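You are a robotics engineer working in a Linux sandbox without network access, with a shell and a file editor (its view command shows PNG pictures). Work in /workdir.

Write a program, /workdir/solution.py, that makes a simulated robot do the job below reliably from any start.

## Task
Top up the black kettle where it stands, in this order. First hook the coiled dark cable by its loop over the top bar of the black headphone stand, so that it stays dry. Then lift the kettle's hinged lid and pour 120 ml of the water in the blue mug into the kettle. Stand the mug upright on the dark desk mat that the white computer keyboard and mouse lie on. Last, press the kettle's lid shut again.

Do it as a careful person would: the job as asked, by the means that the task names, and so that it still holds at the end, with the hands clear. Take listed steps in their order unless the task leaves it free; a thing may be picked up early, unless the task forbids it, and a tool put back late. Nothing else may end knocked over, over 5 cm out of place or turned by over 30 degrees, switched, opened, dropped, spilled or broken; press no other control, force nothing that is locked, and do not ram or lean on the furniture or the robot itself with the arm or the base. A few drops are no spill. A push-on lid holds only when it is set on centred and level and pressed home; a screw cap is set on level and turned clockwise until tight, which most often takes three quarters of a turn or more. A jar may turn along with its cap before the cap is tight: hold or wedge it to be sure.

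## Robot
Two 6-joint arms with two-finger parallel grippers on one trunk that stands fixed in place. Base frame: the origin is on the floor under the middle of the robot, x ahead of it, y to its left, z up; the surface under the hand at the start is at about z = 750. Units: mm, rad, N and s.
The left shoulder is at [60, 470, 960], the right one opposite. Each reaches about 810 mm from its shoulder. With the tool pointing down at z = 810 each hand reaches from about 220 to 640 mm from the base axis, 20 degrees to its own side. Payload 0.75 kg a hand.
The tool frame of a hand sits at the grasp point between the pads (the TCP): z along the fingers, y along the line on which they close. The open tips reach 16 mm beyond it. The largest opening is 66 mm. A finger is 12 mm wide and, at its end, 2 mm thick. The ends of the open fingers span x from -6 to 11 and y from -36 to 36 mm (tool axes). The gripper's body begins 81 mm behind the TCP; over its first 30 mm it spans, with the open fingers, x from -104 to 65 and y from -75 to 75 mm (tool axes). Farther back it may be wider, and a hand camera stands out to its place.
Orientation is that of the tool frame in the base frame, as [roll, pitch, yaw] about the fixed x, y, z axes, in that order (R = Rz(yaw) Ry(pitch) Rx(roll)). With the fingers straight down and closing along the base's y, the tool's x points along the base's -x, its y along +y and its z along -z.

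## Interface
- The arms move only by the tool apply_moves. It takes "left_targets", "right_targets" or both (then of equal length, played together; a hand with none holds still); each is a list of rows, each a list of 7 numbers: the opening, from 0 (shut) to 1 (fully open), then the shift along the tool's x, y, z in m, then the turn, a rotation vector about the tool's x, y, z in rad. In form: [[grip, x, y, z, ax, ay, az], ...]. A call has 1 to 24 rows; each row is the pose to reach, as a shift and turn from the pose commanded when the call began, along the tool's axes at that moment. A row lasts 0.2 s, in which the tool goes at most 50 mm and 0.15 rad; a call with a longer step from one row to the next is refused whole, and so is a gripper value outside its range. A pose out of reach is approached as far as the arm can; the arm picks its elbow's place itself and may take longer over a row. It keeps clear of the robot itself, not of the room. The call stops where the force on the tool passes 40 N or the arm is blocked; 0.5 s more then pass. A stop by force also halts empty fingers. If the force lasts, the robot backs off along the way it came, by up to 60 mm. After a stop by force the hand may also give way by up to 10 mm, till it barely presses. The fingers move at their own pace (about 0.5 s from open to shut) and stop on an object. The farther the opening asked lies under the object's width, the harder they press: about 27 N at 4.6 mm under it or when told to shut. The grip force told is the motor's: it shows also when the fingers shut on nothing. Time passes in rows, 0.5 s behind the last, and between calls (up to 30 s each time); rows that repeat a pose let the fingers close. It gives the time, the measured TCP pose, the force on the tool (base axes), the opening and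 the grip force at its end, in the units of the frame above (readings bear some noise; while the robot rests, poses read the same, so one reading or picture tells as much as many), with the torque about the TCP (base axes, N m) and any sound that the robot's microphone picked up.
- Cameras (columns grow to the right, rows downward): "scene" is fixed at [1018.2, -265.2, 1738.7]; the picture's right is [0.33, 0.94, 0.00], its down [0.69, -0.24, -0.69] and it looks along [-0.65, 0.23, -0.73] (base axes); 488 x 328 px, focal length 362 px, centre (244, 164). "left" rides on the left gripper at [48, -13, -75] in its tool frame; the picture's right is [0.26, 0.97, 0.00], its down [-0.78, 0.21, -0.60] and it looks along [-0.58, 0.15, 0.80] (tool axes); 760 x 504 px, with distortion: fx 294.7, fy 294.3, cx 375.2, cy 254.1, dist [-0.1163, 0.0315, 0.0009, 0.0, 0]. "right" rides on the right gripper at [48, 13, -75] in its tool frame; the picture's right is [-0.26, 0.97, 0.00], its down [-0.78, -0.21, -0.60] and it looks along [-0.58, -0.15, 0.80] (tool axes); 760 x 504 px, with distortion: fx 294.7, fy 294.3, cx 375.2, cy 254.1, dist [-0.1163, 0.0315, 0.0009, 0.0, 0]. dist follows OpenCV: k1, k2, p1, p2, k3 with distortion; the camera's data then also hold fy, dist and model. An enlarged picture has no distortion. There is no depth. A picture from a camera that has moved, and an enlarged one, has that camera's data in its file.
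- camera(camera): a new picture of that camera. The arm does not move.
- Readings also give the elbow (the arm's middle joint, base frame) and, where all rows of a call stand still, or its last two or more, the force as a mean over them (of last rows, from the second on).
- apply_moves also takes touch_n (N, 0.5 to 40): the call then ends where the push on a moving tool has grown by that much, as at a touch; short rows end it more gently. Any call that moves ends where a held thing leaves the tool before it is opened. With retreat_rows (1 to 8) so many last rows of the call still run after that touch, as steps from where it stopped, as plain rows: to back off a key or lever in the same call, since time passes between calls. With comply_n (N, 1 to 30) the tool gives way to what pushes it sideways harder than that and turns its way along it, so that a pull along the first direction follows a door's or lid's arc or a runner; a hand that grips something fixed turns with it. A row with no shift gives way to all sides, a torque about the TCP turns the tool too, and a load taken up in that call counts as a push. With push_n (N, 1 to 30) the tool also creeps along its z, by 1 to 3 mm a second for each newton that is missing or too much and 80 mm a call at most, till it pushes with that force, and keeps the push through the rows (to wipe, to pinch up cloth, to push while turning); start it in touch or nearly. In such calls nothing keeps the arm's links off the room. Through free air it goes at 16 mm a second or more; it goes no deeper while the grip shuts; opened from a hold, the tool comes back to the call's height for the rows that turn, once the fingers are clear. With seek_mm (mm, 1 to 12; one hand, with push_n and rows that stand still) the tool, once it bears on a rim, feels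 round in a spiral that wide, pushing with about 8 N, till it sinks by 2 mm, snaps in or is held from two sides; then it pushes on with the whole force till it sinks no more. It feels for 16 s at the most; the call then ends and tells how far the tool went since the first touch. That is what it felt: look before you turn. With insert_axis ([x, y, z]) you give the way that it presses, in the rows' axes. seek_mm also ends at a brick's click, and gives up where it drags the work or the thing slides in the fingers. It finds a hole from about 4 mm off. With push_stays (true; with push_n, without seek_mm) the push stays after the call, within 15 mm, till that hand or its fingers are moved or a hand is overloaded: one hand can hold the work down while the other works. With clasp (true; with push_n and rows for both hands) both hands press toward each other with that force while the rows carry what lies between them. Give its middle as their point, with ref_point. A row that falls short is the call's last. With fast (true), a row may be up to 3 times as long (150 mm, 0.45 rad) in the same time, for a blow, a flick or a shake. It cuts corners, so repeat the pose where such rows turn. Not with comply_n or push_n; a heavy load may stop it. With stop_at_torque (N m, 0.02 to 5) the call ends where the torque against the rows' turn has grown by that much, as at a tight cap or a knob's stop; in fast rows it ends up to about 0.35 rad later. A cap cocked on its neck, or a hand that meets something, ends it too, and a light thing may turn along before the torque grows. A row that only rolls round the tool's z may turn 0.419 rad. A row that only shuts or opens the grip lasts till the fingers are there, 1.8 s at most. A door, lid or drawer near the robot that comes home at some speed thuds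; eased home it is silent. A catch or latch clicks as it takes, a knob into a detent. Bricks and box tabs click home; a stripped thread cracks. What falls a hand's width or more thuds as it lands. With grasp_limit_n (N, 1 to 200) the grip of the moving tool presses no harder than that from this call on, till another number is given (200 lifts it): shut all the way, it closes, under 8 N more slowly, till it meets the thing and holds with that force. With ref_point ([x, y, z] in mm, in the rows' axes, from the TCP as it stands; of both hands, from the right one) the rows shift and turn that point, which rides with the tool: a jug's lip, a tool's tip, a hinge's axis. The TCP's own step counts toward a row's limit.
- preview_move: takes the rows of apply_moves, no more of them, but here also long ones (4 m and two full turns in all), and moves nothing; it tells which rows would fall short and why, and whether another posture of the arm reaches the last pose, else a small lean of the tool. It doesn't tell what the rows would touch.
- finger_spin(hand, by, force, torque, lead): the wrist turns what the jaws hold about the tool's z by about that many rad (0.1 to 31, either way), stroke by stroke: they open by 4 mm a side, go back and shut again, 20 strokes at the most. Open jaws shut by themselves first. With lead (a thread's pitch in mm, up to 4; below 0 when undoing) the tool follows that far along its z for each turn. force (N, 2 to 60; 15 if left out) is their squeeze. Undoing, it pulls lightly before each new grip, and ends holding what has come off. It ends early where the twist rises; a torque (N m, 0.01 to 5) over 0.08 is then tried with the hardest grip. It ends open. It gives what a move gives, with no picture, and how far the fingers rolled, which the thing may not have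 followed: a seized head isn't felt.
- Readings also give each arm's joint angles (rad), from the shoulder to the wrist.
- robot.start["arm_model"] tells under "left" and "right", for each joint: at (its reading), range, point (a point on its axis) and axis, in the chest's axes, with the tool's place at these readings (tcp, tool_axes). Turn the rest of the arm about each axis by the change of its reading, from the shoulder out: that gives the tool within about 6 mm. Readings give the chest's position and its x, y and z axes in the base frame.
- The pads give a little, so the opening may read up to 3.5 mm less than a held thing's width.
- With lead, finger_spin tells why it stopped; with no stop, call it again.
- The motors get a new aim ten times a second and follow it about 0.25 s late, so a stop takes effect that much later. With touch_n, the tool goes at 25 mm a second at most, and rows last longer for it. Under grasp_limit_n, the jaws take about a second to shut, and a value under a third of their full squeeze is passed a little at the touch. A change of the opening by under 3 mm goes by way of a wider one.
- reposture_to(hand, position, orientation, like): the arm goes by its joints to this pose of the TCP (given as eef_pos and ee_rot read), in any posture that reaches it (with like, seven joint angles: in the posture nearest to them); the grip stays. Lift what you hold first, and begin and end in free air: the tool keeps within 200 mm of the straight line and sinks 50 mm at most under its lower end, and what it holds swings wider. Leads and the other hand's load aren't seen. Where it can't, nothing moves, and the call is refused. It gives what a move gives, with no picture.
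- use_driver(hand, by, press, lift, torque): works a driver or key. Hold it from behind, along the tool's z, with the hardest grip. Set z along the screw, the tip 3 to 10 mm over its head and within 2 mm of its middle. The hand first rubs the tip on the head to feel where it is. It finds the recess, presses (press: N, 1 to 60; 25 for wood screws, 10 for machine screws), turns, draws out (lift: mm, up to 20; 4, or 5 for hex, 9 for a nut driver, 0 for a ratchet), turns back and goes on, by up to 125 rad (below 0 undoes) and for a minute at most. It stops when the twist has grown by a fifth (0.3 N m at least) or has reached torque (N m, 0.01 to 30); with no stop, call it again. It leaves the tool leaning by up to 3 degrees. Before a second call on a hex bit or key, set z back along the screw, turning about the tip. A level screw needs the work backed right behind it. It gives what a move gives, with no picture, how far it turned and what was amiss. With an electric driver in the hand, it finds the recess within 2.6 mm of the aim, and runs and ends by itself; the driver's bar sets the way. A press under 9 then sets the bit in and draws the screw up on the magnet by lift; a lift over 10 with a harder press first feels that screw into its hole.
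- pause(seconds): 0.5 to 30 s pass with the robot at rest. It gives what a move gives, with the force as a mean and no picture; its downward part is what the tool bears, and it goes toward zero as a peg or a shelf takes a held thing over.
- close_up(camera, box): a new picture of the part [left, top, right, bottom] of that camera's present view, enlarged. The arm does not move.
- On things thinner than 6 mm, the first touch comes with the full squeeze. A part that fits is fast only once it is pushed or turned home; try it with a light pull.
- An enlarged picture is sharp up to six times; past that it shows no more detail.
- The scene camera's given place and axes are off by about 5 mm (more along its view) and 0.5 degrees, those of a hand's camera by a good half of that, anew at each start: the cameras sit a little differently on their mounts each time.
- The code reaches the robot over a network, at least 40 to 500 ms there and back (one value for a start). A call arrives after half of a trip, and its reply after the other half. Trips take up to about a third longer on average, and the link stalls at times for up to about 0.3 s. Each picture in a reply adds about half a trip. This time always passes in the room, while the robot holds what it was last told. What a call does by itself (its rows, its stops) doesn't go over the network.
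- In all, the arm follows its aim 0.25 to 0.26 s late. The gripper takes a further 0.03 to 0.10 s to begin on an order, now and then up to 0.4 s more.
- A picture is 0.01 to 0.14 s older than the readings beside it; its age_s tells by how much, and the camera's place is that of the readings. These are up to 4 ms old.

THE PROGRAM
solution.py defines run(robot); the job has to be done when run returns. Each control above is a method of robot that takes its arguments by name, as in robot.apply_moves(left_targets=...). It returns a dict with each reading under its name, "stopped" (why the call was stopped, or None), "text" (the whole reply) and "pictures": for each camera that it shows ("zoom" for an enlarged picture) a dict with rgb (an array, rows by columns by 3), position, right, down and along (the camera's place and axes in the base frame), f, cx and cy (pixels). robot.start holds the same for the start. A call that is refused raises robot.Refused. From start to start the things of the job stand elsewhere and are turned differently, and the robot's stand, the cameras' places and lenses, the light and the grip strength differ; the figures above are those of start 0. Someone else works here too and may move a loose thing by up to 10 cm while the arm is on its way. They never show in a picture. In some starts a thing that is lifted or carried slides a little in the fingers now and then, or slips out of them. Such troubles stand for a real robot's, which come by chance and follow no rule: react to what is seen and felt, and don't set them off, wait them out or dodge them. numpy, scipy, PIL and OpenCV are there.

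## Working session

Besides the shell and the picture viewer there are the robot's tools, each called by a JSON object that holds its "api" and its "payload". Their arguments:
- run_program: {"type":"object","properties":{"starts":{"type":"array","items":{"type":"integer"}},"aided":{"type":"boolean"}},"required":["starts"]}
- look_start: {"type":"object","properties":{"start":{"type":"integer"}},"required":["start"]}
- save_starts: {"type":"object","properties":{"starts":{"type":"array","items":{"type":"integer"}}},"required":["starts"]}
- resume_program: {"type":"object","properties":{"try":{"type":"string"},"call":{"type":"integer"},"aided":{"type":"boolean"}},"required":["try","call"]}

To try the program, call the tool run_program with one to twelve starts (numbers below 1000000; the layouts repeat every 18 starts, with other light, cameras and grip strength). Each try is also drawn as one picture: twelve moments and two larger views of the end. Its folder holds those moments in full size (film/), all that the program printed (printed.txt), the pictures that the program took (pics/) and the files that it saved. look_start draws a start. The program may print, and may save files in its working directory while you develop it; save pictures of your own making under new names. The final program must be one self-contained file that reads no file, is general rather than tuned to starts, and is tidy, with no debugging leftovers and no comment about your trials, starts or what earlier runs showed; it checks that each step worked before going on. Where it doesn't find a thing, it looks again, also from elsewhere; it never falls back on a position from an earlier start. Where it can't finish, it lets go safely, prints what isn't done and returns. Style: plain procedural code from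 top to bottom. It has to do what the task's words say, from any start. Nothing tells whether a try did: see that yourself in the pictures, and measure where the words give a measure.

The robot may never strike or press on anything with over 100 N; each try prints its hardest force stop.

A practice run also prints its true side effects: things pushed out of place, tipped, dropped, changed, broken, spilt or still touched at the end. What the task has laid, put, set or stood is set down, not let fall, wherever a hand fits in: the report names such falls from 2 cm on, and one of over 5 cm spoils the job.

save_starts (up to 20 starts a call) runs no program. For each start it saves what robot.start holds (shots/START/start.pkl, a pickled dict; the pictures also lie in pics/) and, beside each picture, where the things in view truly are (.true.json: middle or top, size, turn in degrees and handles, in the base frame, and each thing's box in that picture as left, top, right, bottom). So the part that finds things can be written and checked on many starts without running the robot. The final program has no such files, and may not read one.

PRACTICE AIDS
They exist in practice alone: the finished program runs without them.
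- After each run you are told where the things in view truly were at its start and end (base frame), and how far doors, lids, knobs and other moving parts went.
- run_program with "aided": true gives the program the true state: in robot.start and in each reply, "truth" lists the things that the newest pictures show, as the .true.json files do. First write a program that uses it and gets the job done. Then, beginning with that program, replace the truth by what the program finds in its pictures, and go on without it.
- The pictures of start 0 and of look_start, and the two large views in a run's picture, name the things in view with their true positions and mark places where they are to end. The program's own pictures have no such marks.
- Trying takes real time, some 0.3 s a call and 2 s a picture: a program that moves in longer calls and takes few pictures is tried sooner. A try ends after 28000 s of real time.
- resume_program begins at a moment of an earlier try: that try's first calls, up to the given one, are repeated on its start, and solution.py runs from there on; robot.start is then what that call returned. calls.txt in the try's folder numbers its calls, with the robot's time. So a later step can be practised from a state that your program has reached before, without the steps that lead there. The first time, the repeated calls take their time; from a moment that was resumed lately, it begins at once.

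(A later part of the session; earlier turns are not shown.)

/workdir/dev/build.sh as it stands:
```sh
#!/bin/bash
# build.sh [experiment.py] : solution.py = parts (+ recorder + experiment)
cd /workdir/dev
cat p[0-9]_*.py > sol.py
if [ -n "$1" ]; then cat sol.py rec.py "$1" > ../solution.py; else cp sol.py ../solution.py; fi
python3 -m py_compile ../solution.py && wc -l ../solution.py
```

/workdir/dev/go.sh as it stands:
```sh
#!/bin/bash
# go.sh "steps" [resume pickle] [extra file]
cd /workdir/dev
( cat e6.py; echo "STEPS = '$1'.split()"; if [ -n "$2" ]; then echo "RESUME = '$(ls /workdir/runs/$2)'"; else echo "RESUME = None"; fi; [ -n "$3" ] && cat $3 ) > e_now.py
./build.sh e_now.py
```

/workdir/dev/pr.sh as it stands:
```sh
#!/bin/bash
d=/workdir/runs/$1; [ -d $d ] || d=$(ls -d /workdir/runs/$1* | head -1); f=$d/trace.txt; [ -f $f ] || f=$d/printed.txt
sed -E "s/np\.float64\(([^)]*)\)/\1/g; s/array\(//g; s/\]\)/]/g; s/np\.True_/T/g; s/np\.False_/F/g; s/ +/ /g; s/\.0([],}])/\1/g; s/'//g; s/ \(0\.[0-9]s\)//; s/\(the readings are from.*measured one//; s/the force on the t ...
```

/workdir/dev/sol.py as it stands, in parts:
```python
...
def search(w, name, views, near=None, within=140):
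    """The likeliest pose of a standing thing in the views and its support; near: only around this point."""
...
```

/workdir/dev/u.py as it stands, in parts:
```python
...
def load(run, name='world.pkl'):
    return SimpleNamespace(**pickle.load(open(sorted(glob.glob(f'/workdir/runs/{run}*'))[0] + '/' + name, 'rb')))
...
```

View /workdir/pics/m.png

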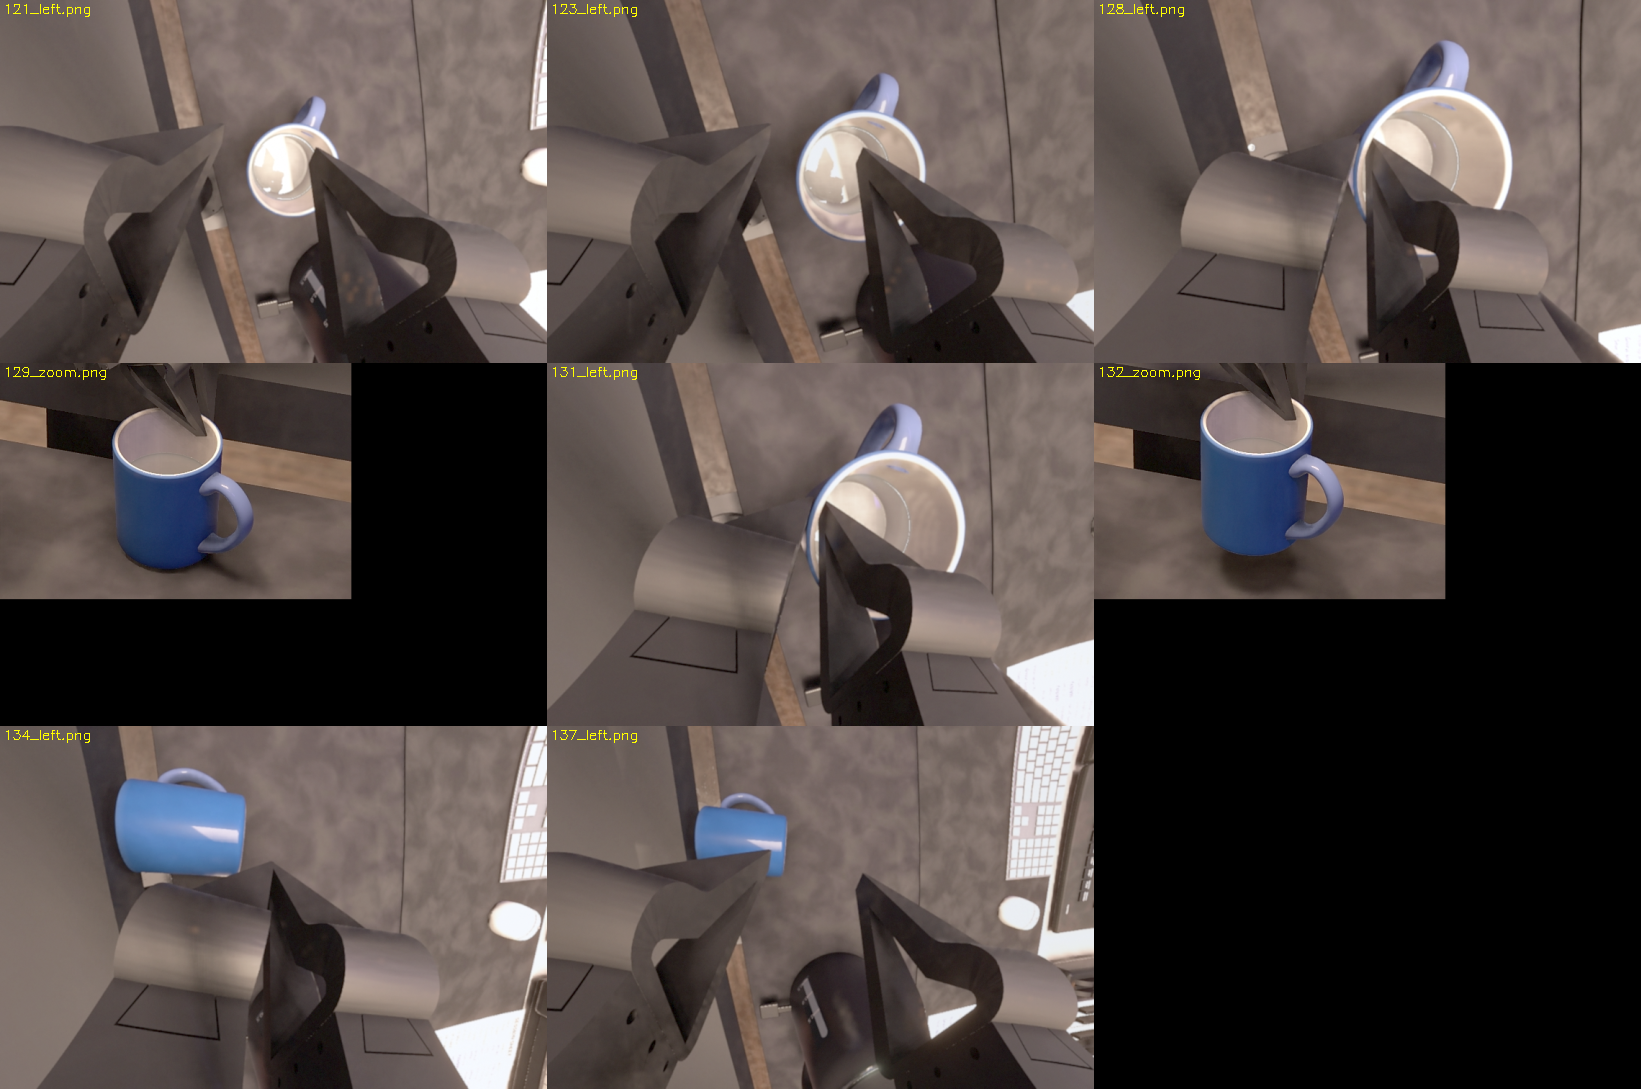

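View /workdir/pics/m2.png

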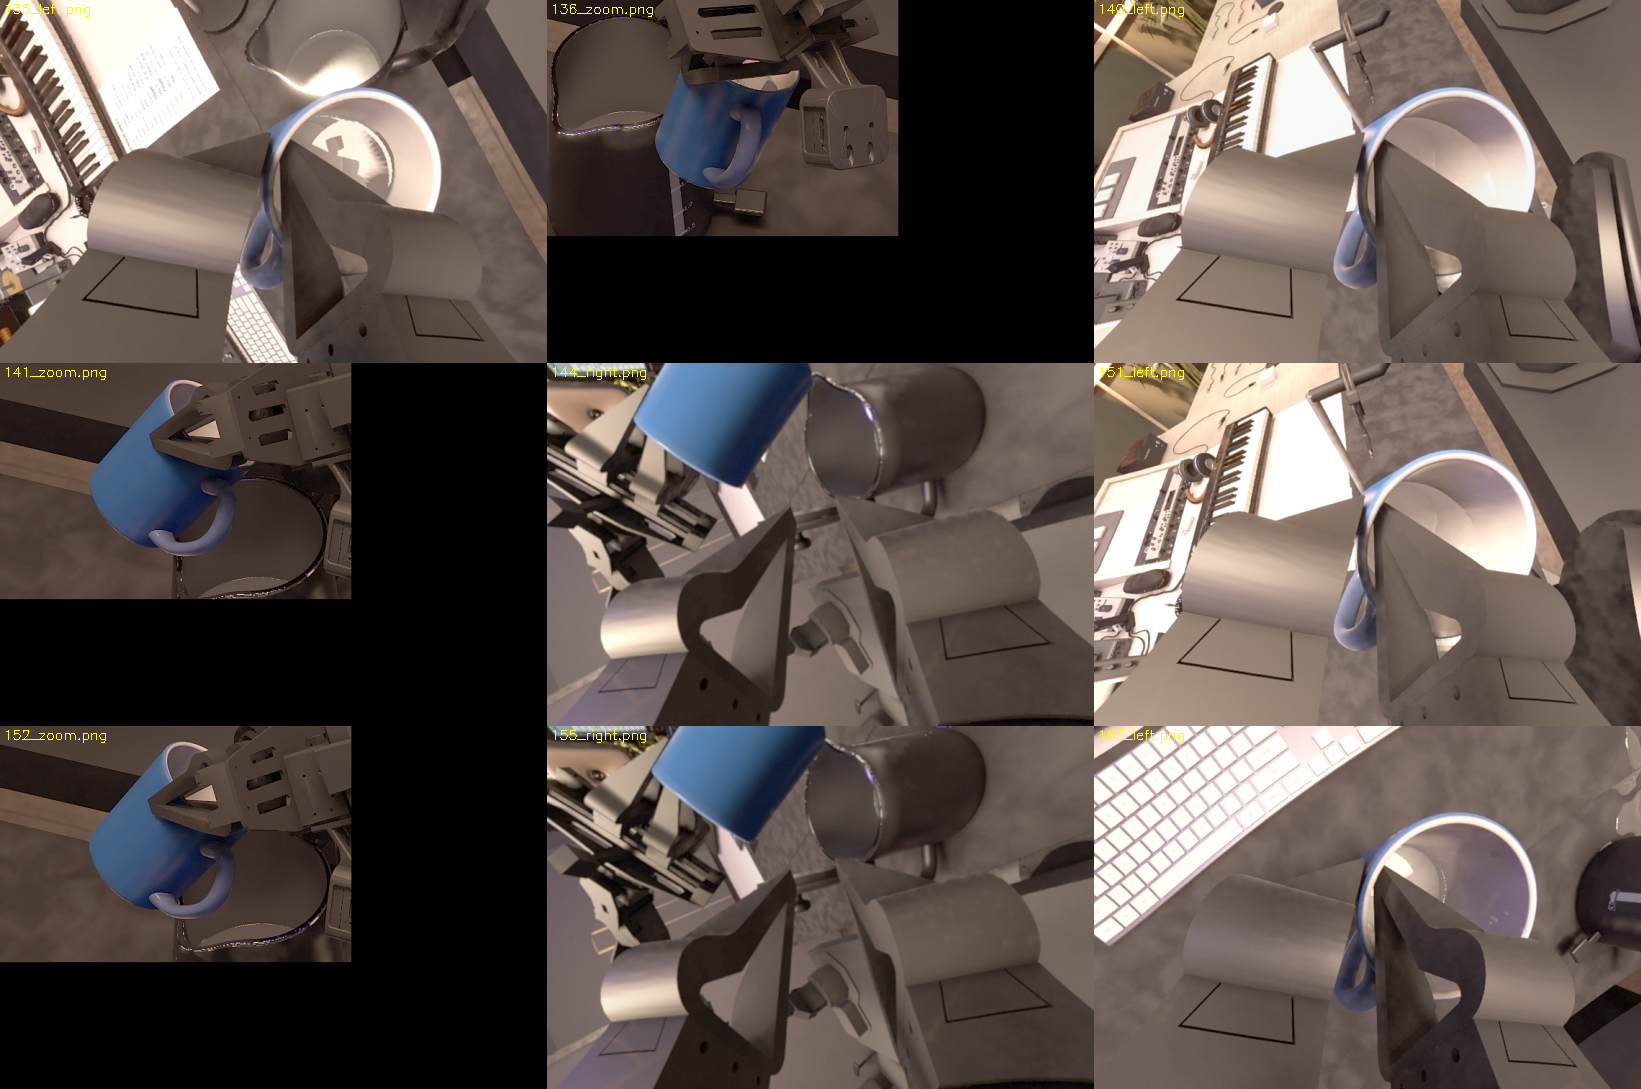

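```bash
cd /workdir; cp solution.py dev/sol_046.py; mkdir -p dev/old7; cp dev/p[0-9]_*.py dev/old7/; grep -n repost runs/046_start335/calls.txt runs/046_start334/calls.txt runs/044_start233/calls.txt; head -3 runs/046_start335/calls.txt; for n in 128 131 134 137; do python3 -c "
import json; d=json.load(open('runs/046_start335/pics/${n}_left.json')); print($n, {k:d[k] for k in d if k in ('position','along','right','age_s')})"; done
cat > solution.py <<'E'
def run(robot):
    print(robot.start.get("stopped"))
    print(robot.start["text"])
    for t in robot.start.get("truth", []):
        if t["name"] == "mug":
            print(t)
E
cat dev/p4_plan.py
```

```text
runs/046_start335/calls.txt:1:1 0.9 s reposture_to
runs/046_start335/calls.txt:3:3 5.0 s reposture_to
runs/046_start335/calls.txt:48:48 126.9 s reposture_to
runs/046_start334/calls.txt:1:1 0.8 s reposture_to
runs/046_start334/calls.txt:3:3 4.9 s reposture_to
runs/044_start233/calls.txt:1:1 0.9 s reposture_to
runs/044_start233/calls.txt:3:3 5.0 s reposture_to
runs/044_start233/calls.txt:104:104 297.9 s reposture_to
1 0.9 s reposture_to
2 4.0 s apply_moves
3 5.0 s reposture_to
128 {'position': [250.6, 117.7, 941.0], 'right': [0.9693, -0.2118, 0.1249], 'along': [0.0969, -0.1382, -0.9856], 'age_s': 0.038}
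131 {'position': [245.6, 119.3, 974.1], 'right': [0.9626, -0.206, 0.1759], 'along': [0.1459, -0.1532, -0.9773], 'age_s': 0.019}
134 {'position': [273.0, 116.2, 1004.0], 'right': [0.9775, -0.0816, 0.1943], 'along': [0.1808, -0.1492, -0.9722], 'age_s': 0.037}
137 {'position': [273.9, 115.9, 1071.9], 'right': [0.9788, -0.0801, 0.1887], 'along': [0.176, -0.1446, -0.9737], 'age_s': 0.038}
# ---------------------------------------------------------------- keeping clear
# Arms and what they hold are sets of balls: rows of x, y, z and radius.

FINGER = np.array([(x, 1.2 - 0.075 * z + r, z, r) for z in (14, 9, 2, -8, -21, -37, -56) for r in [3.5 - 0.157 * z]
                   for x in np.linspace(0.33 * z - 10.3 + r, 15.5 - 0.47 * z - r, 3)])
PALM = np.array([(x, y, -83, 16) for x in (-11, 16) for y in (-61, -37, -12, 12, 37, 61)]
                + [(50, y, -80, 19) for y in (-18, 18)] + [(-5, 0, z, 41) for z in (-120, -160, -200)]
                + [(-85, y, z, 27) for y in (-10, 10) for z in (-108, -128)] + [(-50, 0, -135, 28)], float)
LOADS = {"mug": np.array([(0, 0, z, 40) for z in (35, 55, 68)] + [(*p, 9) for p in spaced(arc(32, 88), 16)[0]]
                         + [(*p, 9) for p in spaced(arc(32, 8), 16)[0]] + [(*a, 8) for a, _, _ in MUG.rods]),
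         "cable": np.array([(*p, 6) for p in spaced(arc(COIL, COIL_Z), 9)[0]]
                           + [(x, y, 6, 7) for x in (44, 56, 68, 80) for y in (-12, 12)])}
PLATFORM = np.array([182, 842])   # the front and the top of the robot's stand


def has(arm, name):
    return arm.load is not None and arm.load.name == name


def finger_balls(width):
    one = FINGER + [0, width / 2, 0, 0]
    return np.vstack([one, one * [1, -1, 1, 1]])


def carried(pose, balls):
    at = placed(pose, balls[:, :3])
    return np.concatenate([at, np.broadcast_to(balls[:, 3:], at.shape[:-1] + (1,))], -1)


def arm_balls(arm, q):
    """Balls of the hand's body, the forearm and the upper arm."""
    shoulder, elbow, _, tool = links(arm, q)
    return np.concatenate([carried(tool, PALM), carried(elbow, np.array([(0, 0, z, 38.0) for z in range(0, 300, 45)])),
                           carried(shoulder, np.array([(0, 0, z, 42.0) for z in (170, 235)]))], -2)


def in_the_way(arm, camera):
    """Balls of an arm that may block another camera's sight than its own, and of the cable in its hand."""
    q, balls = joints_now(arm), [np.zeros((0, 4))]
    if camera != arm.hand:
        balls += [arm_balls(arm, q), carried(tool_at(arm, q), finger_balls(arm.width))]
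    if has(arm, "cable"):
        balls.append(carried(tool_at(arm, q) @ arm.load.pose, LOADS["cable"] + [0, 0, 0, 1.5]))
    return np.vstack(balls)


def obstacles(w):
    """The things in the room by name, as (shape, pose)."""
    held = [arm.load.name for arm in w.arms.values() if arm.load]
    found = {name: (SHAPES[name], pose) for name, pose in w.things.items() if name not in held}
    if "kettle" in found:
        found["lid"] = (LID, lid_pose(w.things["kettle"], w.lid))
    return found


def room_left(w, arm, balls, skip=()):
    """Least distance, over the last but one axis, of balls from everything that isn't skipped."""
    at, radius = balls[..., :3], balls[..., 3]
    over = np.stack([at[..., 0] - PLATFORM[0], at[..., 2] - PLATFORM[1]], -1)
    free = np.minimum(np.linalg.norm(over.clip(min=0), axis=-1), np.hypot(at[..., 0] + 60, at[..., 1]) - 90)
    if "desk" not in skip:
        free = np.minimum(free, at[..., 2] - DESK)
    if w.mat is not None:
        free = np.minimum(free, np.maximum(w.mat.clutter[cell_of(at)], at[..., 2] - DESK - 45))
    for other in w.arms.values():
        free = np.minimum(free, np.linalg.norm(at - other.shoulder + 30 * Z, axis=-1) - 85)
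        if other is not arm:
            _, elbow, _, tool = links(other, joints_now(other))
            bulk = [carried(tool, np.array([(0, 0, -30, 70.0), (-20, 0, -120, 105)])),
                    carried(elbow, np.array([(0, 0, z, 55.0) for z in (0, 80, 160, 240)]))]
            if other.load:
                bulk.append(carried(tool @ other.load.pose, np.array([(10, 0, 45, 80.0)])))
            for *centre, size in np.vstack(bulk):
                free = np.minimum(free, np.linalg.norm(at - centre, axis=-1) - size)
    for name, (shape, pose) in obstacles(w).items():
        if name not in skip:
            local = placed(inverse(pose), at)
            near = np.linalg.norm(local - shape.middle, axis=-1) < shape.size + radius + 50
            free[near] = np.minimum(free[near], distance_to(shape, local[near]))
    return np.minimum((free - radius).min(-1), 50)


def clearance(w, arm, q, width=None, touched=(), load=None, skip=()):
    """Room around the arm; the fingers and the load may meet what is `touched`, and nothing minds what is skipped."""
    tool, load = tool_at(arm, q), load or arm.load
    front = carried(tool, finger_balls(arm.opening if width is None else width))
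    if load:
        front = np.concatenate([front, carried(tool @ load.pose, LOADS[load.name])], -2)
        skip = (*skip, load.name)
    return np.minimum(room_left(w, arm, front, (*touched, *skip)), room_left(w, arm, arm_balls(arm, q), skip))


def joint_path(arm, poses):
    """Joint angles along rows of poses, and the least room that each row leaves the joints (below 0: no way)."""
    q, room = joints_for(arm, poses)
    jump = np.abs(np.diff(q, axis=-2)).max((-1, -2))
    return q, np.where(jump < 1.0, room.min(-1), -1)


def tilt_of(pose):
    return np.arccos(np.clip(pose[..., 2, 2], -1, 1))


def mug_tilt(arm, q):
    if has(arm, "mug"):
        return tilt_of(tool_at(arm, q) @ arm.load.pose)
    return np.zeros(q.shape[:-1])


def righted(mug, share=1.0):
    """The mug's pose with a share of its tilt taken out, turning about the middle of its rim."""
    top = mug[:3, 3] + MUG_HEIGHT * mug[:3, 2]
    return shift(top) @ turn(unit(np.cross(mug[:3, 2], Z)), share * tilt_of(mug)) @ shift(-top) @ mug


def carries(arm, goal):
    """Joint paths that turn and tilt the held mug smoothly, bowed this way or that; short and upright ones first."""
    top = arm.load.pose @ shift(0, 0, MUG_HEIGHT)
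    ends = tool_at(arm, np.array([joints_now(arm), goal])) @ top
    tilts = unit(np.cross(ends[:, 2, :3], Z)) * tilt_of(ends)[:, None]
    level = ends @ turn(unit(tilts), -tilt_of(ends))
    yaws = np.arctan2(level[:, 1, 0], level[:, 0, 0])
    random, count = np.random.default_rng(0), 1500
    steady, boldness = np.linspace(0, 1, 41), np.linspace(0, 1, count)[:, None] ** 0.5
    bow = boldness * np.sin(np.pi * steady)
    moved, turned = steady + bow * random.uniform(-0.3, 0.3, (2, count, 1))
    delay = random.uniform(0.1, 5, (count, 1)) * (1 if tilt_of(ends[1]) > tilt_of(ends[0]) else -1)
    tilt = tilts[0] + (np.expm1(delay * steady) / np.expm1(delay))[..., None] * (tilts[1] - tilts[0])
    detour = random.normal([0, 0, 70], 80, (count, 1, 3)) * np.sqrt(bow * boldness)[..., None]
    swing = wrap(yaws[1] - yaws[0])
    swing = swing - 2 * np.pi * np.sign(swing) * (np.arange(count) % 2)[:, None]
    tops = (shift(ends[0, :3, 3] + moved[..., None] * (ends[1, :3, 3] - ends[0, :3, 3]) + detour)
            @ turn(Z, yaws[0] + turned * swing) @ turn(unit(tilt), np.linalg.norm(tilt, axis=-1)))
    q, room = joint_path(arm, tops @ inverse(top))
    steps = np.abs(np.diff(q, axis=1)).max(-1)
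    length = np.linalg.norm(np.diff(tops[..., :3, 3], axis=1), axis=-1).sum(1) + 100 * steps.sum(1) + 600 * steps.max(1)
    return q[ranked(300 * ease(room + 4 * DEG, 16 * DEG) - length - 700 * tilt_of(tops).mean(1), 400)]


def straightened(way, clear):
    """A dense joint path through waypoints that leaves out those that it can."""
    path, at = [], 0
    while at < len(way) - 1:
        ahead = next(k for k in range(len(way) - 1, at, -1) if k == at + 1 or clear(joint_line(way[at], way[k])))
        path.append(joint_line(way[at], way[ahead]))
        at = ahead
    return np.vstack(path)


def by_trees(arm, goal, clear):
    """A joint path to a goal, found by growing a random tree from either end; None if they don't meet."""
    start, random = joints_now(arm), np.random.default_rng(0)
    trees = [(start, None)], [(goal, None)]

    def nearest(tree, q):
        return min(tree, key=lambda node: np.abs((node[0] - q) * [3, 3, 2, 1, 1, 0.5]).sum())
    for count in range(1500):
        ours, theirs = trees[count % 2], trees[1 - count % 2]
        aim = start + random.random() * (goal - start) + random.normal(size=6) * [0.4, 0.5, 0.5, 0.6, 0.6, 0.6]
        node = nearest(ours, aim)
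        q = node[0] + (aim - node[0]) * min(1, random.uniform(0.1, 0.6) / np.abs(aim - node[0]).max())
        if mug_tilt(arm, q) > 8 * DEG:
            mug = tool_at(arm, q) @ arm.load.pose
            q = joints_for(arm, righted(mug, random.uniform(0.2, 1)) @ inverse(arm.load.pose))[0]
        if not clear(joint_line(node[0], q)):
            continue
        ours.append((q, node))
        meeting = nearest(theirs, q)
        if clear(joint_line(q, meeting[0])):
            way = []
            for node in (ours[-1], meeting)[::1 - 2 * (count % 2)]:
                way.reverse()
                while node:
                    way.append(node[0])
                    node = node[1]
            return straightened(way, clear)
    return None


def route(w, arm, goal):
    """A joint path through free air to a goal, or None. Only near its ends may it have as little room as they have."""
    ends = np.array([joints_now(arm), goal])
    end_room, end_joints, end_tilt = clearance(w, arm, ends), joint_room(arm, ends), mug_tilt(arm, ends)
    plain = carries(arm, goal) if has(arm, "mug") else [joint_line(*ends)]

    def clear(path):
        away = np.maximum(np.abs(path[:, None] - ends).max(-1) - 0.1, 0)
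        return ((joint_room(arm, path) >= np.minimum(0, (end_joints - 0.02 + 0.1 * away).min(1))).all()
                and (mug_tilt(arm, path) <= np.maximum(12 * DEG, (end_tilt + 0.05 - 0.2 * away).max(1))).all()
                and (clearance(w, arm, path) >= np.minimum(margin, (end_room - 1.5 + 40 * away).min(1))).all())
    for margin in (25, 14):
        path = next(filter(clear, plain), None)
        path = by_trees(arm, goal, clear) if path is None else path
        if path is not None:
            return path
    return None


def travel(w, arm, goal, pace=45.0):
    """Goes through free air to a joint goal; tells whether it got there."""
    path = route(w, arm, goal)
    return path is not None and not follow(w, arm, path, pace)


def glide(w, arm, poses, pace=15.0, **options):
    """Takes the tool along straight lines through poses; tells why it didn't get there, if so."""
    poses = [tool_now(arm), *np.reshape(poses, (-1, 4, 4))]
    q, room = joints_for(arm, np.vstack([between(a, b)[1:] for a, b in zip(poses, poses[1:])]))
    if room.min() < -3.5 * DEG or np.abs(np.diff(np.vstack([joints_now(arm), q]), axis=0)).max() > 0.7:
        return "out of reach"
    return follow(w, arm, q, pace, **options)
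```

{"api": "resume_program", "payload": {"try": "046_start335", "call": 104, "aided": true}}

```text
start 335: the program ran to its end; ended at 287 s after 0 calls; force stops 1, the hardest at 40 N; side effects: mug blue tipped; spilled 178 ml or g; something was spilt; picture: runs/047_start335/film.png
truly, at the start (base frame, mm): coiled cable middle [248.0, -399.0, 757.0], turned 78.0 degrees; headphone stand top [409.0, -454.0, 1020.0], turned 160.0 degrees; kettle lid middle [338.0, -107.0, 949.0], turned to -0.0 degrees (shut 0.0, open 82.0); mug middle [290.0, 103.0, 797.0], turned 55.0 degrees; kettle middle [322.0, -131.0, 848.0], turned -122.0 degrees; desk mat middle [666.0, 255.0, 751.0], turned -91.0 degrees; kettle switch middle [228.0, -99.0, 772.0], turned to -0.0 degrees (shut 0.0, open 14.0); headphone stand middle [406.0, -462.0, 890.0], turned 160.0 degrees
truly, at the end (base frame, mm): coiled cable middle [414.0, -445.0, 976.0], turned -54.0 degrees; headphone stand top [409.0, -454.0, 1020.0], turned 160.0 degrees; kettle lid middle [311.0, -149.0, 1006.0], turned to 81.7 degrees (shut 0.0, open 82.0); mug middle [236.0, 164.0, 783.0], turned 81.0 degrees; kettle middle [322.0, -131.0, 848.0], turned -122.0 degrees; desk mat middle [666.0, 255.0, 751.0], turned -91.0 degrees; kettle switch middle [228.0, -100.0, 772.0], turned to 0.0 degrees (shut 0.0, open 14.0)
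truly, parts that move: kettle lid turns from 0 (shut) to 82 (open) degrees: -0 at the start, -0 to 81.7 on the way, 81.7 at the end; kettle switch turns from 0 (shut) to 14 (open) degrees: -0 at the start, -0 to -0 on the way, 0 at the end; space key slides from 0 (shut) to 2 (open) mm: -0 at the start, -0 to -0 on the way, -0 at the end; fn key slides from 0 (shut) to 2 (open) mm: -0 at the start, -0 to -0 on the way, -0 at the end; alt key slides from 0 (shut) to 2 (open) mm: -0 at the start, -0 to -0 on the way, -0 at the end; number pad zero key slides from 0 (shut) to 2 (open) mm: -0 at the start, -0 to -0 on the way, -0 at the end; number pad point key slides from 0 (shut) to 2 (open) mm: -0 at the start, -0 to -0 on the way, -0 at the end; arrow right key slides from 0 (shut) to 2 (open) mm: -0 at the start, -0 to -0 on the way, -0 at the end
None
time: 286.9
left_eef_pos: [288.8, 107.6, 915.7]
left_ee_rot: [3.063, -0.532, 1.297]
left_force: [-7.2, 16.4, -0.7]
left_wrist_torque: [-0.26, -0.18, -0.12]
left_width: 0.2
left_finger_force: 21.9
left_joint angles: [1.182, 0.553, 0.0, 1.346, -0.384, 1.627, -0.632]
left_elbow: [138.5, 274.9, 1182.1]
right_eef_pos: [171.7, -307.1, 1160.5]
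right_ee_rot: [-3.141, 0.002, -2.172]
right_force: [1.2, 2.4, 1.8]
right_wrist_torque: [-0.01, -0.02, -0.01]
right_width: 47.9
right_finger_force: 0.0
right_joint angles: [0.969, -0.471, 0.0, 1.681, 0.002, 1.932, -0.002]
right_elbow: [16.6, -536.7, 1252.4]
left joints allow a turn about the tool's z of: [2.269, -3.665]
chest position: [0.2, 0.1, 959.8]
chest axes: [[1.0, 0.0, 0.0], [0.0, 1.0, 0.0], [0.0, 0.0, 1.0]]
stops so far: 1, the hardest at 40 N
{'name': 'mug', 'centre': [233.0, 157.0, 787.0], 'size': [116.0, 78.0, 95.0], 'yaw': 85.0, 'tilt': 77, 'foot_top_z': [713.0, 860.0], 'handles': [[230.0, 204.0, 760.0]]}
```

```bash
cd /workdir/dev; ./build.sh; cmp ../solution.py sol_046.py && echo restored; for r in 040_start144 042_start146; do echo "=== $r"; ./pr.sh $r | sed -n '/== top_up/,$p' | grep -E "seat_mug|STOP|SOUND|grip |gauge|CHECK|Error" | head -34; done
```

```text
2060 ../solution.py
restored
=== 040_start144
 [86] gauge -> 180.1 (1.0s)
 [92] grip 0 left -> 7.4
 [95] seat_mug left -> (True 3.6 [4. -35. -11.] [0.45 -0.04 -0.89] w 7.4 bend 96 F 15 {[365 231 809] -120 t3})
 [98] seat_mug left -> (True 0.9 [4. -35. -11.] [0.45 -0.04 -0.89] w 7.4 bend 97 F 18 {[367 230 846] -119 t0})
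CHECKPOINT take_mug call 98
 [101] seat_mug left -> (True 0.6 [4. -35. -11.] [0.44 -0.04 -0.9 ] w 7.4 bend 90 F 8 {[278 70 858] -125 t1})
 [104] seat_mug left -> (True 4.7 [3. -36. -8.] [0.37 -0.06 -0.93] w 6.9 bend 93 F 4 {[271 69 810] -127 t5})
 [106] grip 44.0 left -> 43.7
CHECKPOINT set_mug call 107
 [117] grip 0 right -> 7.7
 [120] seat_mug right -> (True 5.1 [5. -34. -10.] [0.38 -0.02 -0.92] w 6.3 bend 65 F 16 {[276 74 799] -133 t6})
 [122] seat_mug right -> (False 1 [5. -34. -10.] [0.38 -0.02 -0.92] w 0 bend 60 F 10 {[287 63 797] -131 t0})
 [123] grip 44.0 right -> 44.3
 [132] grip 0 right -> 7.5
 [135] seat_mug right -> (True 2.3 [7. -33. -10.] [0.43 -0.01 -0.9 ] w 6.6 bend 61 F 16 {[289 62 799] -137 t3})
 [138] seat_mug right -> (True 0.9 [7. -34. -10.] [0.43 -0.01 -0.9 ] w 6.6 bend 59 F 15 {[288 62 832] -137 t1})
CHECKPOINT take_mug call 138
 STOP call 139 stopped in row 20 (right hand): the held thing left the tool; the commanded pose is now the measured one
 SOUND call 139 heard: thud
 [141] seat_mug right -> (False 3.6 [7. -34. -10.] [0.43 -0.01 -0.9 ] w 0 bend 44 F 10 {[273 -60 778] -172 t89})
 [142] grip 44.0 right -> 44.0
 raise RuntimeError(f"the {name} cant be found")
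RuntimeError: the mug cant be found
CHECKPOINT fail call 190
=== 042_start146
 [83] gauge -> 180.1
 [92] grip 0 left -> 7.4
 [95] seat_mug left -> (True 0.3 [5. 36. -11.] [0.45 0.02 -0.89] w 7.4 bend 91 F 15 {[363 173 807] 87 t0})
 [98] seat_mug left -> (True 0.3 [5. 36. -11.] [0.45 0.02 -0.89] w 7.4 bend 89 F 16 {[363 173 845] 87 t0})
CHECKPOINT take_mug call 98
 [106] seat_mug left -> (True 25.1 [5. 36. -11.] [0.45 0.02 -0.89] w 7.3 bend 75 F 10 {[365 105 991] 165 t25})
 [110] seat_mug left -> (True 40.9 [5. 36. -11.] [0.45 0.01 -0.9 ] w 7.3 bend 73 F 2 {[387 75 997] 143 t41})
 [117] seat_mug left -> (True 42.7 [6. 36. -10.] [0.39 -0.  -0.92] w 6.5 bend 73 F 14 {[393 71 990] 142 t43})
CHECKPOINT pour call 121
 [125] seat_mug left -> (True 5.7 [6. 37. -8.] [0.3  0.02 -0.95] w 5.1 bend 61 F 9 {[619 266 857] -153 t6})
 [128] seat_mug left -> (True 0.4 [6. 37. -8.] [0.3  0.02 -0.95] w 5.1 bend 60 F 21 {[614 264 815] -154 t1})
 [130] grip 44.0 left -> 44.4
CHECKPOINT set_mug call 131
 [135] gauge -> 68.3 (1.0s)
 [144] grip 0 left -> 7.2
 [147] seat_mug left -> (True 2.9 [5. 36. -11.] [0.45 0.02 -0.89] w 7.2 bend 66 F 14 {[613 267 804] -151 t3})
 [149] seat_mug left -> (False 0.7 [5. 36. -11.] [0.45 0.02 -0.89] w 0.2 bend 65 F 11 {[616 295 800] -140 t0})
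 [150] grip 44.0 left -> 43.8
 [159] grip 0 left -> 6.3
 [162] seat_mug left -> (True 2.6 [6. 35. -11.] [0.43 0.  -0.9 ] w 5.6 bend 60 F 13 {[615 302 804] -132 t2})
 [165] seat_mug left -> (True 0.8 [6. 35. -11.] [0.43 -0.  -0.9 ] w 5.7 bend 60 F 15 {[613 303 839] -132 t1})
CHECKPOINT take_mug call 165
 STOP call 166 stopped in row 13 (left hand): the held thing left the tool; the commanded pose is now the measured one
 [168] seat_mug left -> (False 3.3 [6. 35. -11.] [0.43 -0.  -0.9 ] w 0 bend 74 F 7 {[554 323 800] -134 t0})
 [169] grip 44.0 left -> 43.6
CHECKPOINT pour call 172
 [177] gauge -> 63.7
 [185] grip 0 left -> 6.1
 [188] seat_mug left -> (True 2.4 [6. 35. -11.] [0.45 0.01 -0.89] w 5.8 bend 70 F 14 {[551 325 806] -130 t2})
 [191] seat_mug left -> (True 0.6 [6. 35. -11.] [0.45 0.01 -0.89] w 5.8 bend 69 F 13 {[551 325 844] -130 t0})
CHECKPOINT take_mug call 191
 [195] seat_mug left -> (True 28.1 [5. 36. -8.] [0.34 0.02 -0.94] w 4.9 bend 75 F 16 {[399 114 984] 127 t28})
 [199] seat_mug left -> (True 41.5 [5. 36. -7.] [0.33 0.01 -0.94] w 4.9 bend 64 F 14 {[395 79 1008] 112 t42})
CHECKPOINT pour call 203
```

```bash
cd /workdir/dev; cat > holds.py <<'E'
import re, glob, sys, subprocess
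for pat in sys.argv[1:]:
  for d in sorted(glob.glob(f'/workdir/runs/{pat}*')):
    try: T = open(d + '/trace.txt').read()
    except: continue
    out = []
    for l in T.split('\n'):
        l = re.sub(r'np\.float64\(([^)]*)\)', r'\1', l)
        if 'seat_mug' in l:
            a = re.findall(r'array\(\[([^\]]*)\]', l); p = [float(x) for x in a[0].split(',')]; n = [float(x) for x in a[1].split(',')]
            wd = float(re.search(r"'w', (-?[\d.]+)", l).group(1))
            import math
            out.append('DROP' if wd < 2.5 else f'{p[0]:.0f},{p[2]:.0f}/{math.degrees(math.atan2(n[0], -n[2])):.0f}/{wd:.1f}')
        elif 'CHECKPOINT set_mug' in l: out.append('|')
    print(d.split('/')[-1][:3], d.split('start')[-1], ' '.join(out))
E
python3 holds.py 040 042
```

```text
040 103 5,-9/23/6.2 5,-9/23/6.2 5,-8/21/5.7 7,-10/21/5.1 8,-10/21/5.3 5,-5/13/4.3 5,-4/11/3.9 |
040 104 3,-7/23/6.6 3,-4/22/6.6 5,-7/22/5.9 8,-13/21/5.3 10,-15/20/5.0 10,-10/19/5.0 10,-10/19/5.0 | 6,-11/27/7.6 6,-11/27/7.6 6,-10/27/7.5 6,-11/27/7.3 6,-9/21/6.5 6,-9/21/6.5 | 6,-11/27/7.4 6,-11/27/7.3 6,-10/27/7.3 6,-10/27/7.5 6,-9/22/6.7 6,-9/22/6.7 | 4,-8/26/6.9 3,-6/22/6.6 5,-7/23/5.8 7,-11/22/5.6 9,-10/20/5.3 9,-10/20/5.3 | 4,-7/24/6.6 5,-6/23/6.1 6,-7/23/5.5 9,-13/22/5.0 10,-10/21/5.1 10,-10/21/5.1 | 6,-11/27/7.5 5,-11/27/7.6 6,-11/27/7.4 6,-10/27/7.5 6,-9/21/6.3 6,-9/21/6.3 |
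040 105 6,-11/28/6.7 6,-11/28/6.7 6,-11/27/6.7 6,-11/27/6.6 6,-11/27/6.6 5,-11/27/6.3 5,-11/27/6.3 |
040 106 5,-9/22/6.2 5,-9/22/6.2 6,-10/22/6.1 6,-10/22/6.1 6,-11/22/5.8 7,-11/22/5.7 7,-11/22/5.7 |
040 107 7,-7/16/5.9 8,-7/15/5.6 7,-5/13/5.3 8,-5/13/5.3 | 4,-10/25/7.1 5,-8/20/6.2 5,-7/20/6.3 5,-4/20/5.6 6,-5/20/5.6 3,-1/21/5.5 3,-0/21/5.5 | 5,-10/26/7.3 4,-10/25/7.1 5,-7/16/5.4 6,-8/16/5.4 6,-7/16/5.4 5,-6/15/5.4 | 9,-3/33/6.6 7,-6/22/6.1 7,-5/21/5.5 7,-4/21/5.5 |
040 108 6,-12/27/7.4 6,-12/27/7.4 7,-11/29/7.4 7,-11/30/7.4 | 5,-10/23/6.8 5,-10/19/5.2 6,-10/20/5.1 7,-12/20/5.0 8,-14/19/4.8 8,-12/19/4.7 8,-12/19/4.7 | 6,-10/27/6.9 6,-10/27/6.9 6,-9/27/6.9 6,-9/27/6.9 |
040 125 6,-9/27/7.3 6,-9/27/7.3 6,-9/27/7.3 6,-9/27/7.3 | 6,-12/27/6.0 6,-11/27/6.0 6,-11/27/6.0 6,-11/27/6.0 6,-11/27/6.0 5,-8/23/5.2 5,-7/23/5.2 5,-7/23/5.2 5,-7/22/5.2 5,-6/22/5.2 |
040 126 5,-11/27/6.8 5,-11/27/6.8 5,-11/27/6.8 5,-11/27/6.8 | 6,-11/26/6.7 6,-10/26/6.6 6,-10/23/6.3 6,-9/23/6.3 6,-9/22/6.3 5,-5/18/5.1 5,-5/18/5.1 | 5,-10/22/5.6 5,-10/22/5.5 5,-9/15/4.4 5,-9/15/4.4 |
040 143 6,-10/27/7.3 6,-10/27/7.3 6,-10/26/7.3 6,-10/27/7.3 | 6,-11/27/5.9 6,-11/27/6.1 6,-11/27/6.1 6,-11/27/6.1 6,-11/27/6.1 6,-11/27/6.1 6,-10/27/6.1 |
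040 144 4,-11/27/7.4 4,-11/27/7.4 4,-11/26/7.4 3,-8/22/6.9 | 5,-10/22/6.3 DROP 7,-10/26/6.6 7,-10/26/6.6 DROP
042 104 6,-12/27/7.4 6,-12/27/7.4 6,-12/27/7.3 6,-11/27/7.3 7,-11/27/7.6 6,-12/26/7.4 6,-12/26/7.3 |
042 107 
042 145 6,-7/20/5.6 6,-7/20/5.6 6,-7/20/5.4 7,-7/20/5.2 10,-9/19/4.6 10,-9/19/4.6 9,-9/19/4.7 9,-10/19/4.7 |
042 146 5,-11/27/7.4 5,-11/27/7.4 5,-11/27/7.3 5,-11/27/7.3 6,-10/23/6.5 6,-8/18/5.1 6,-8/18/5.1 | 5,-11/27/7.2 DROP 6,-11/26/5.6 6,-11/26/5.7 DROP 6,-11/27/5.8 6,-11/27/5.8 5,-8/20/4.9 5,-7/19/4.9 4,-6/15/4.5 4,-5/14/4.4 |
042 147 4,-9/25/6.8 4,-9/24/6.4 5,-9/24/6.2 6,-10/23/5.8 9,-13/23/5.4 9,-13/23/5.4 9,-12/22/4.8 9,-12/22/4.8 |
042 148 5,-9/27/7.4 5,-9/27/7.3 6,-7/21/6.2 6,-7/20/6.1 6,-7/20/5.6 6,-6/20/5.5 6,-6/19/6.0 |
042 149 6,-10/27/7.6 6,-10/27/7.6 5,-9/24/6.8 5,-9/24/6.8 6,-9/24/6.5 2,14/13/3.6 2,14/13/3.6 |
042 150 3,-9/26/7.3 3,-9/26/7.3 4,-10/27/7.2 4,-10/27/7.2 5,-10/27/7.0 4,-8/21/6.9 4,-8/21/6.8 | 3,-10/25/7.6 3,-10/25/7.4 4,-11/27/7.4 4,-11/26/7.4 4,-10/22/6.7 4,-10/22/6.7 |
042 151 7,-13/27/7.6 7,-13/27/7.6 7,-13/27/7.6 7,-14/27/7.6 7,-14/26/7.4 7,-13/26/7.0 7,-13/26/7.0 |
042 152 7,-10/22/5.6 7,-10/22/5.5 7,-10/18/4.8 7,-9/18/4.8 7,-9/18/5.0 6,-8/15/4.5 6,-8/15/4.5 |
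042 153 8,-10/25/6.1 8,-10/25/6.1 8,-9/26/6.1 8,-10/25/6.0 8,-11/25/6.0 8,-10/24/5.6 8,-10/24/5.6 |
042 78 6,-10/27/7.5 6,-10/27/7.5 6,-4/16/4.3 6,-5/16/4.2 7,-6/15/4.3 8,-5/14/4.6 7,-5/14/4.6 |
```

```bash
cd /workdir; for d in runs/04[3-6]_start*; do awk -v n=$(basename $d) '{if(p){printf "%s%.1f", (c++?" ":n ":"), $2-t}; p=($4=="pause"); t=$2} END{printf "; "}' $d/calls.txt; done | sed 's/_start/_/g'; echo; cd dev; ./go.sh "survey find_things hang_cable open_lid top_up mug_to_mat shut_lid" ""; ls
```

```text
043_200:2.8 3.7; 043_201:3.0 3.6; 043_202:2.9 3.6; 043_203:3.8 4.3; 043_204:3.0 3.8; 043_205:2.9 3.6; 043_206:2.9 3.6; 043_207:3.0 3.6; 043_208:3.1 3.6 3.5; 043_209:3.2 3.9; 043_210:3.2 4.0; ; 044_212:2.9 3.9; 044_213:2.8 3.9; 044_214:2.9 3.7; 044_215:3.0 3.9; 044_216:2.9 3.7; 044_217:3.2 4.0; 044_229:2.8 3.6; 044_230:2.9 3.9; 044_231:2.9 3.7 3.2; 044_232:2.8 3.6 3.2; ; 044_234:2.9 3.7; 045_300:2.8 3.6; 045_301:2.8 3.6; 045_302:3.0 3.9; 045_303:2.9 3.6; 045_304:2.7 3.7; 045_305:3.4 4.1; 045_306:3.0 3.8; 045_307:2.9 3.9; 045_308:2.8 3.5; 045_309:2.9 3.7; 045_310:2.8 3.7; 045_311:3.2 4.0; 046_312:2.7 3.8; 046_313:2.8 3.6; 046_314:3.0 3.9; 046_315:2.8 3.6; 046_316:3.1 3.9; 046_317:2.8 3.6; 046_330:3.1 4.0; 046_331:3.1 3.9; 046_332:3.0 3.8; 046_333:3.1 3.9; 046_334:3.2 3.8; ; 
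2166 ../solution.py
__pycache__
a.out
b.out
build.sh
common.py
dump.py
e1.py
e2.py
e3.py
e4.py
e5.py
e6.py
e7.py
e_now.py
ed.py
go.sh
holds.py
inhand.py
kin.py
lay.py
mont.py
moved.py
old3
old4
old5
old6
old7
old_p8.txt
p1_arm.py
p2_calib.py
p3_things.py
p4_plan.py
p5_look.py
p6_cable.py
p7_lid.py
p8_mug.py
p9_run.py
pr.sh
probe10.py
probe6.py
probe7.py
probe8.py
probe9.py
pv.py
rec.py
reg_003_start4.pkl
reg_003_start7.pkl
sh.py
side0.pkl
side1.pkl
sol.py
sol_044.py
sol_046.py
sol_old.py
sv.py
t1.py
t10.py
t100.py
t101.py
t102.py
t103.py
t104.py
t105.py
t106.py
t107.py
t108.py
t109.py
t11.py
t110.py
t111.py
t112.py
t113.py
t114.py
t115.py
t116.py
t12.py
t13.py
t14.py
t15.py
t16.py
t17.py
t18.py
t19.py
t2.py
t20.py
t21.py
t22.py
t23.py
t24.py
t25.py
t26.py
t27.py
t28.py
t29.py
t3.py
t30.py
t31.py
t32.py
t33.py
t34.py
t35.py
t36.py
t37.py
t38.py
t39.py
t4.py
t40.py
t41.py
t42.py
t43.py
t44.py
t45.py
t46.py
t47.py
t48.py
t49.py
t5.py
t50.py
t51.py
t52.py
t53.py
t6.py
t60.py
t61.py
t62.py
t63.py
t64.py
t65.py
t66.py
t67.py
t68.py
t69.py
t7.py
t70.py
t71.py
t72.py
t73.py
t74.py
t75.py
t76.py
t77.py
t78.py
t8.py
t80.py
t81.py
t82.py
t83.py
t84.py
t85.py
t86.py
t87.py
t88.py
t89.py
t9.py
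t90.py
t91.py
t92.py
t93.py
t94.py
t94_0.npy
t94_1.npy
t94b.py
t95.py
t96.py
t97.py
t98.py
t99.py
tl.py
u.py
vis.py
x.py
x1.py
x2.py
```

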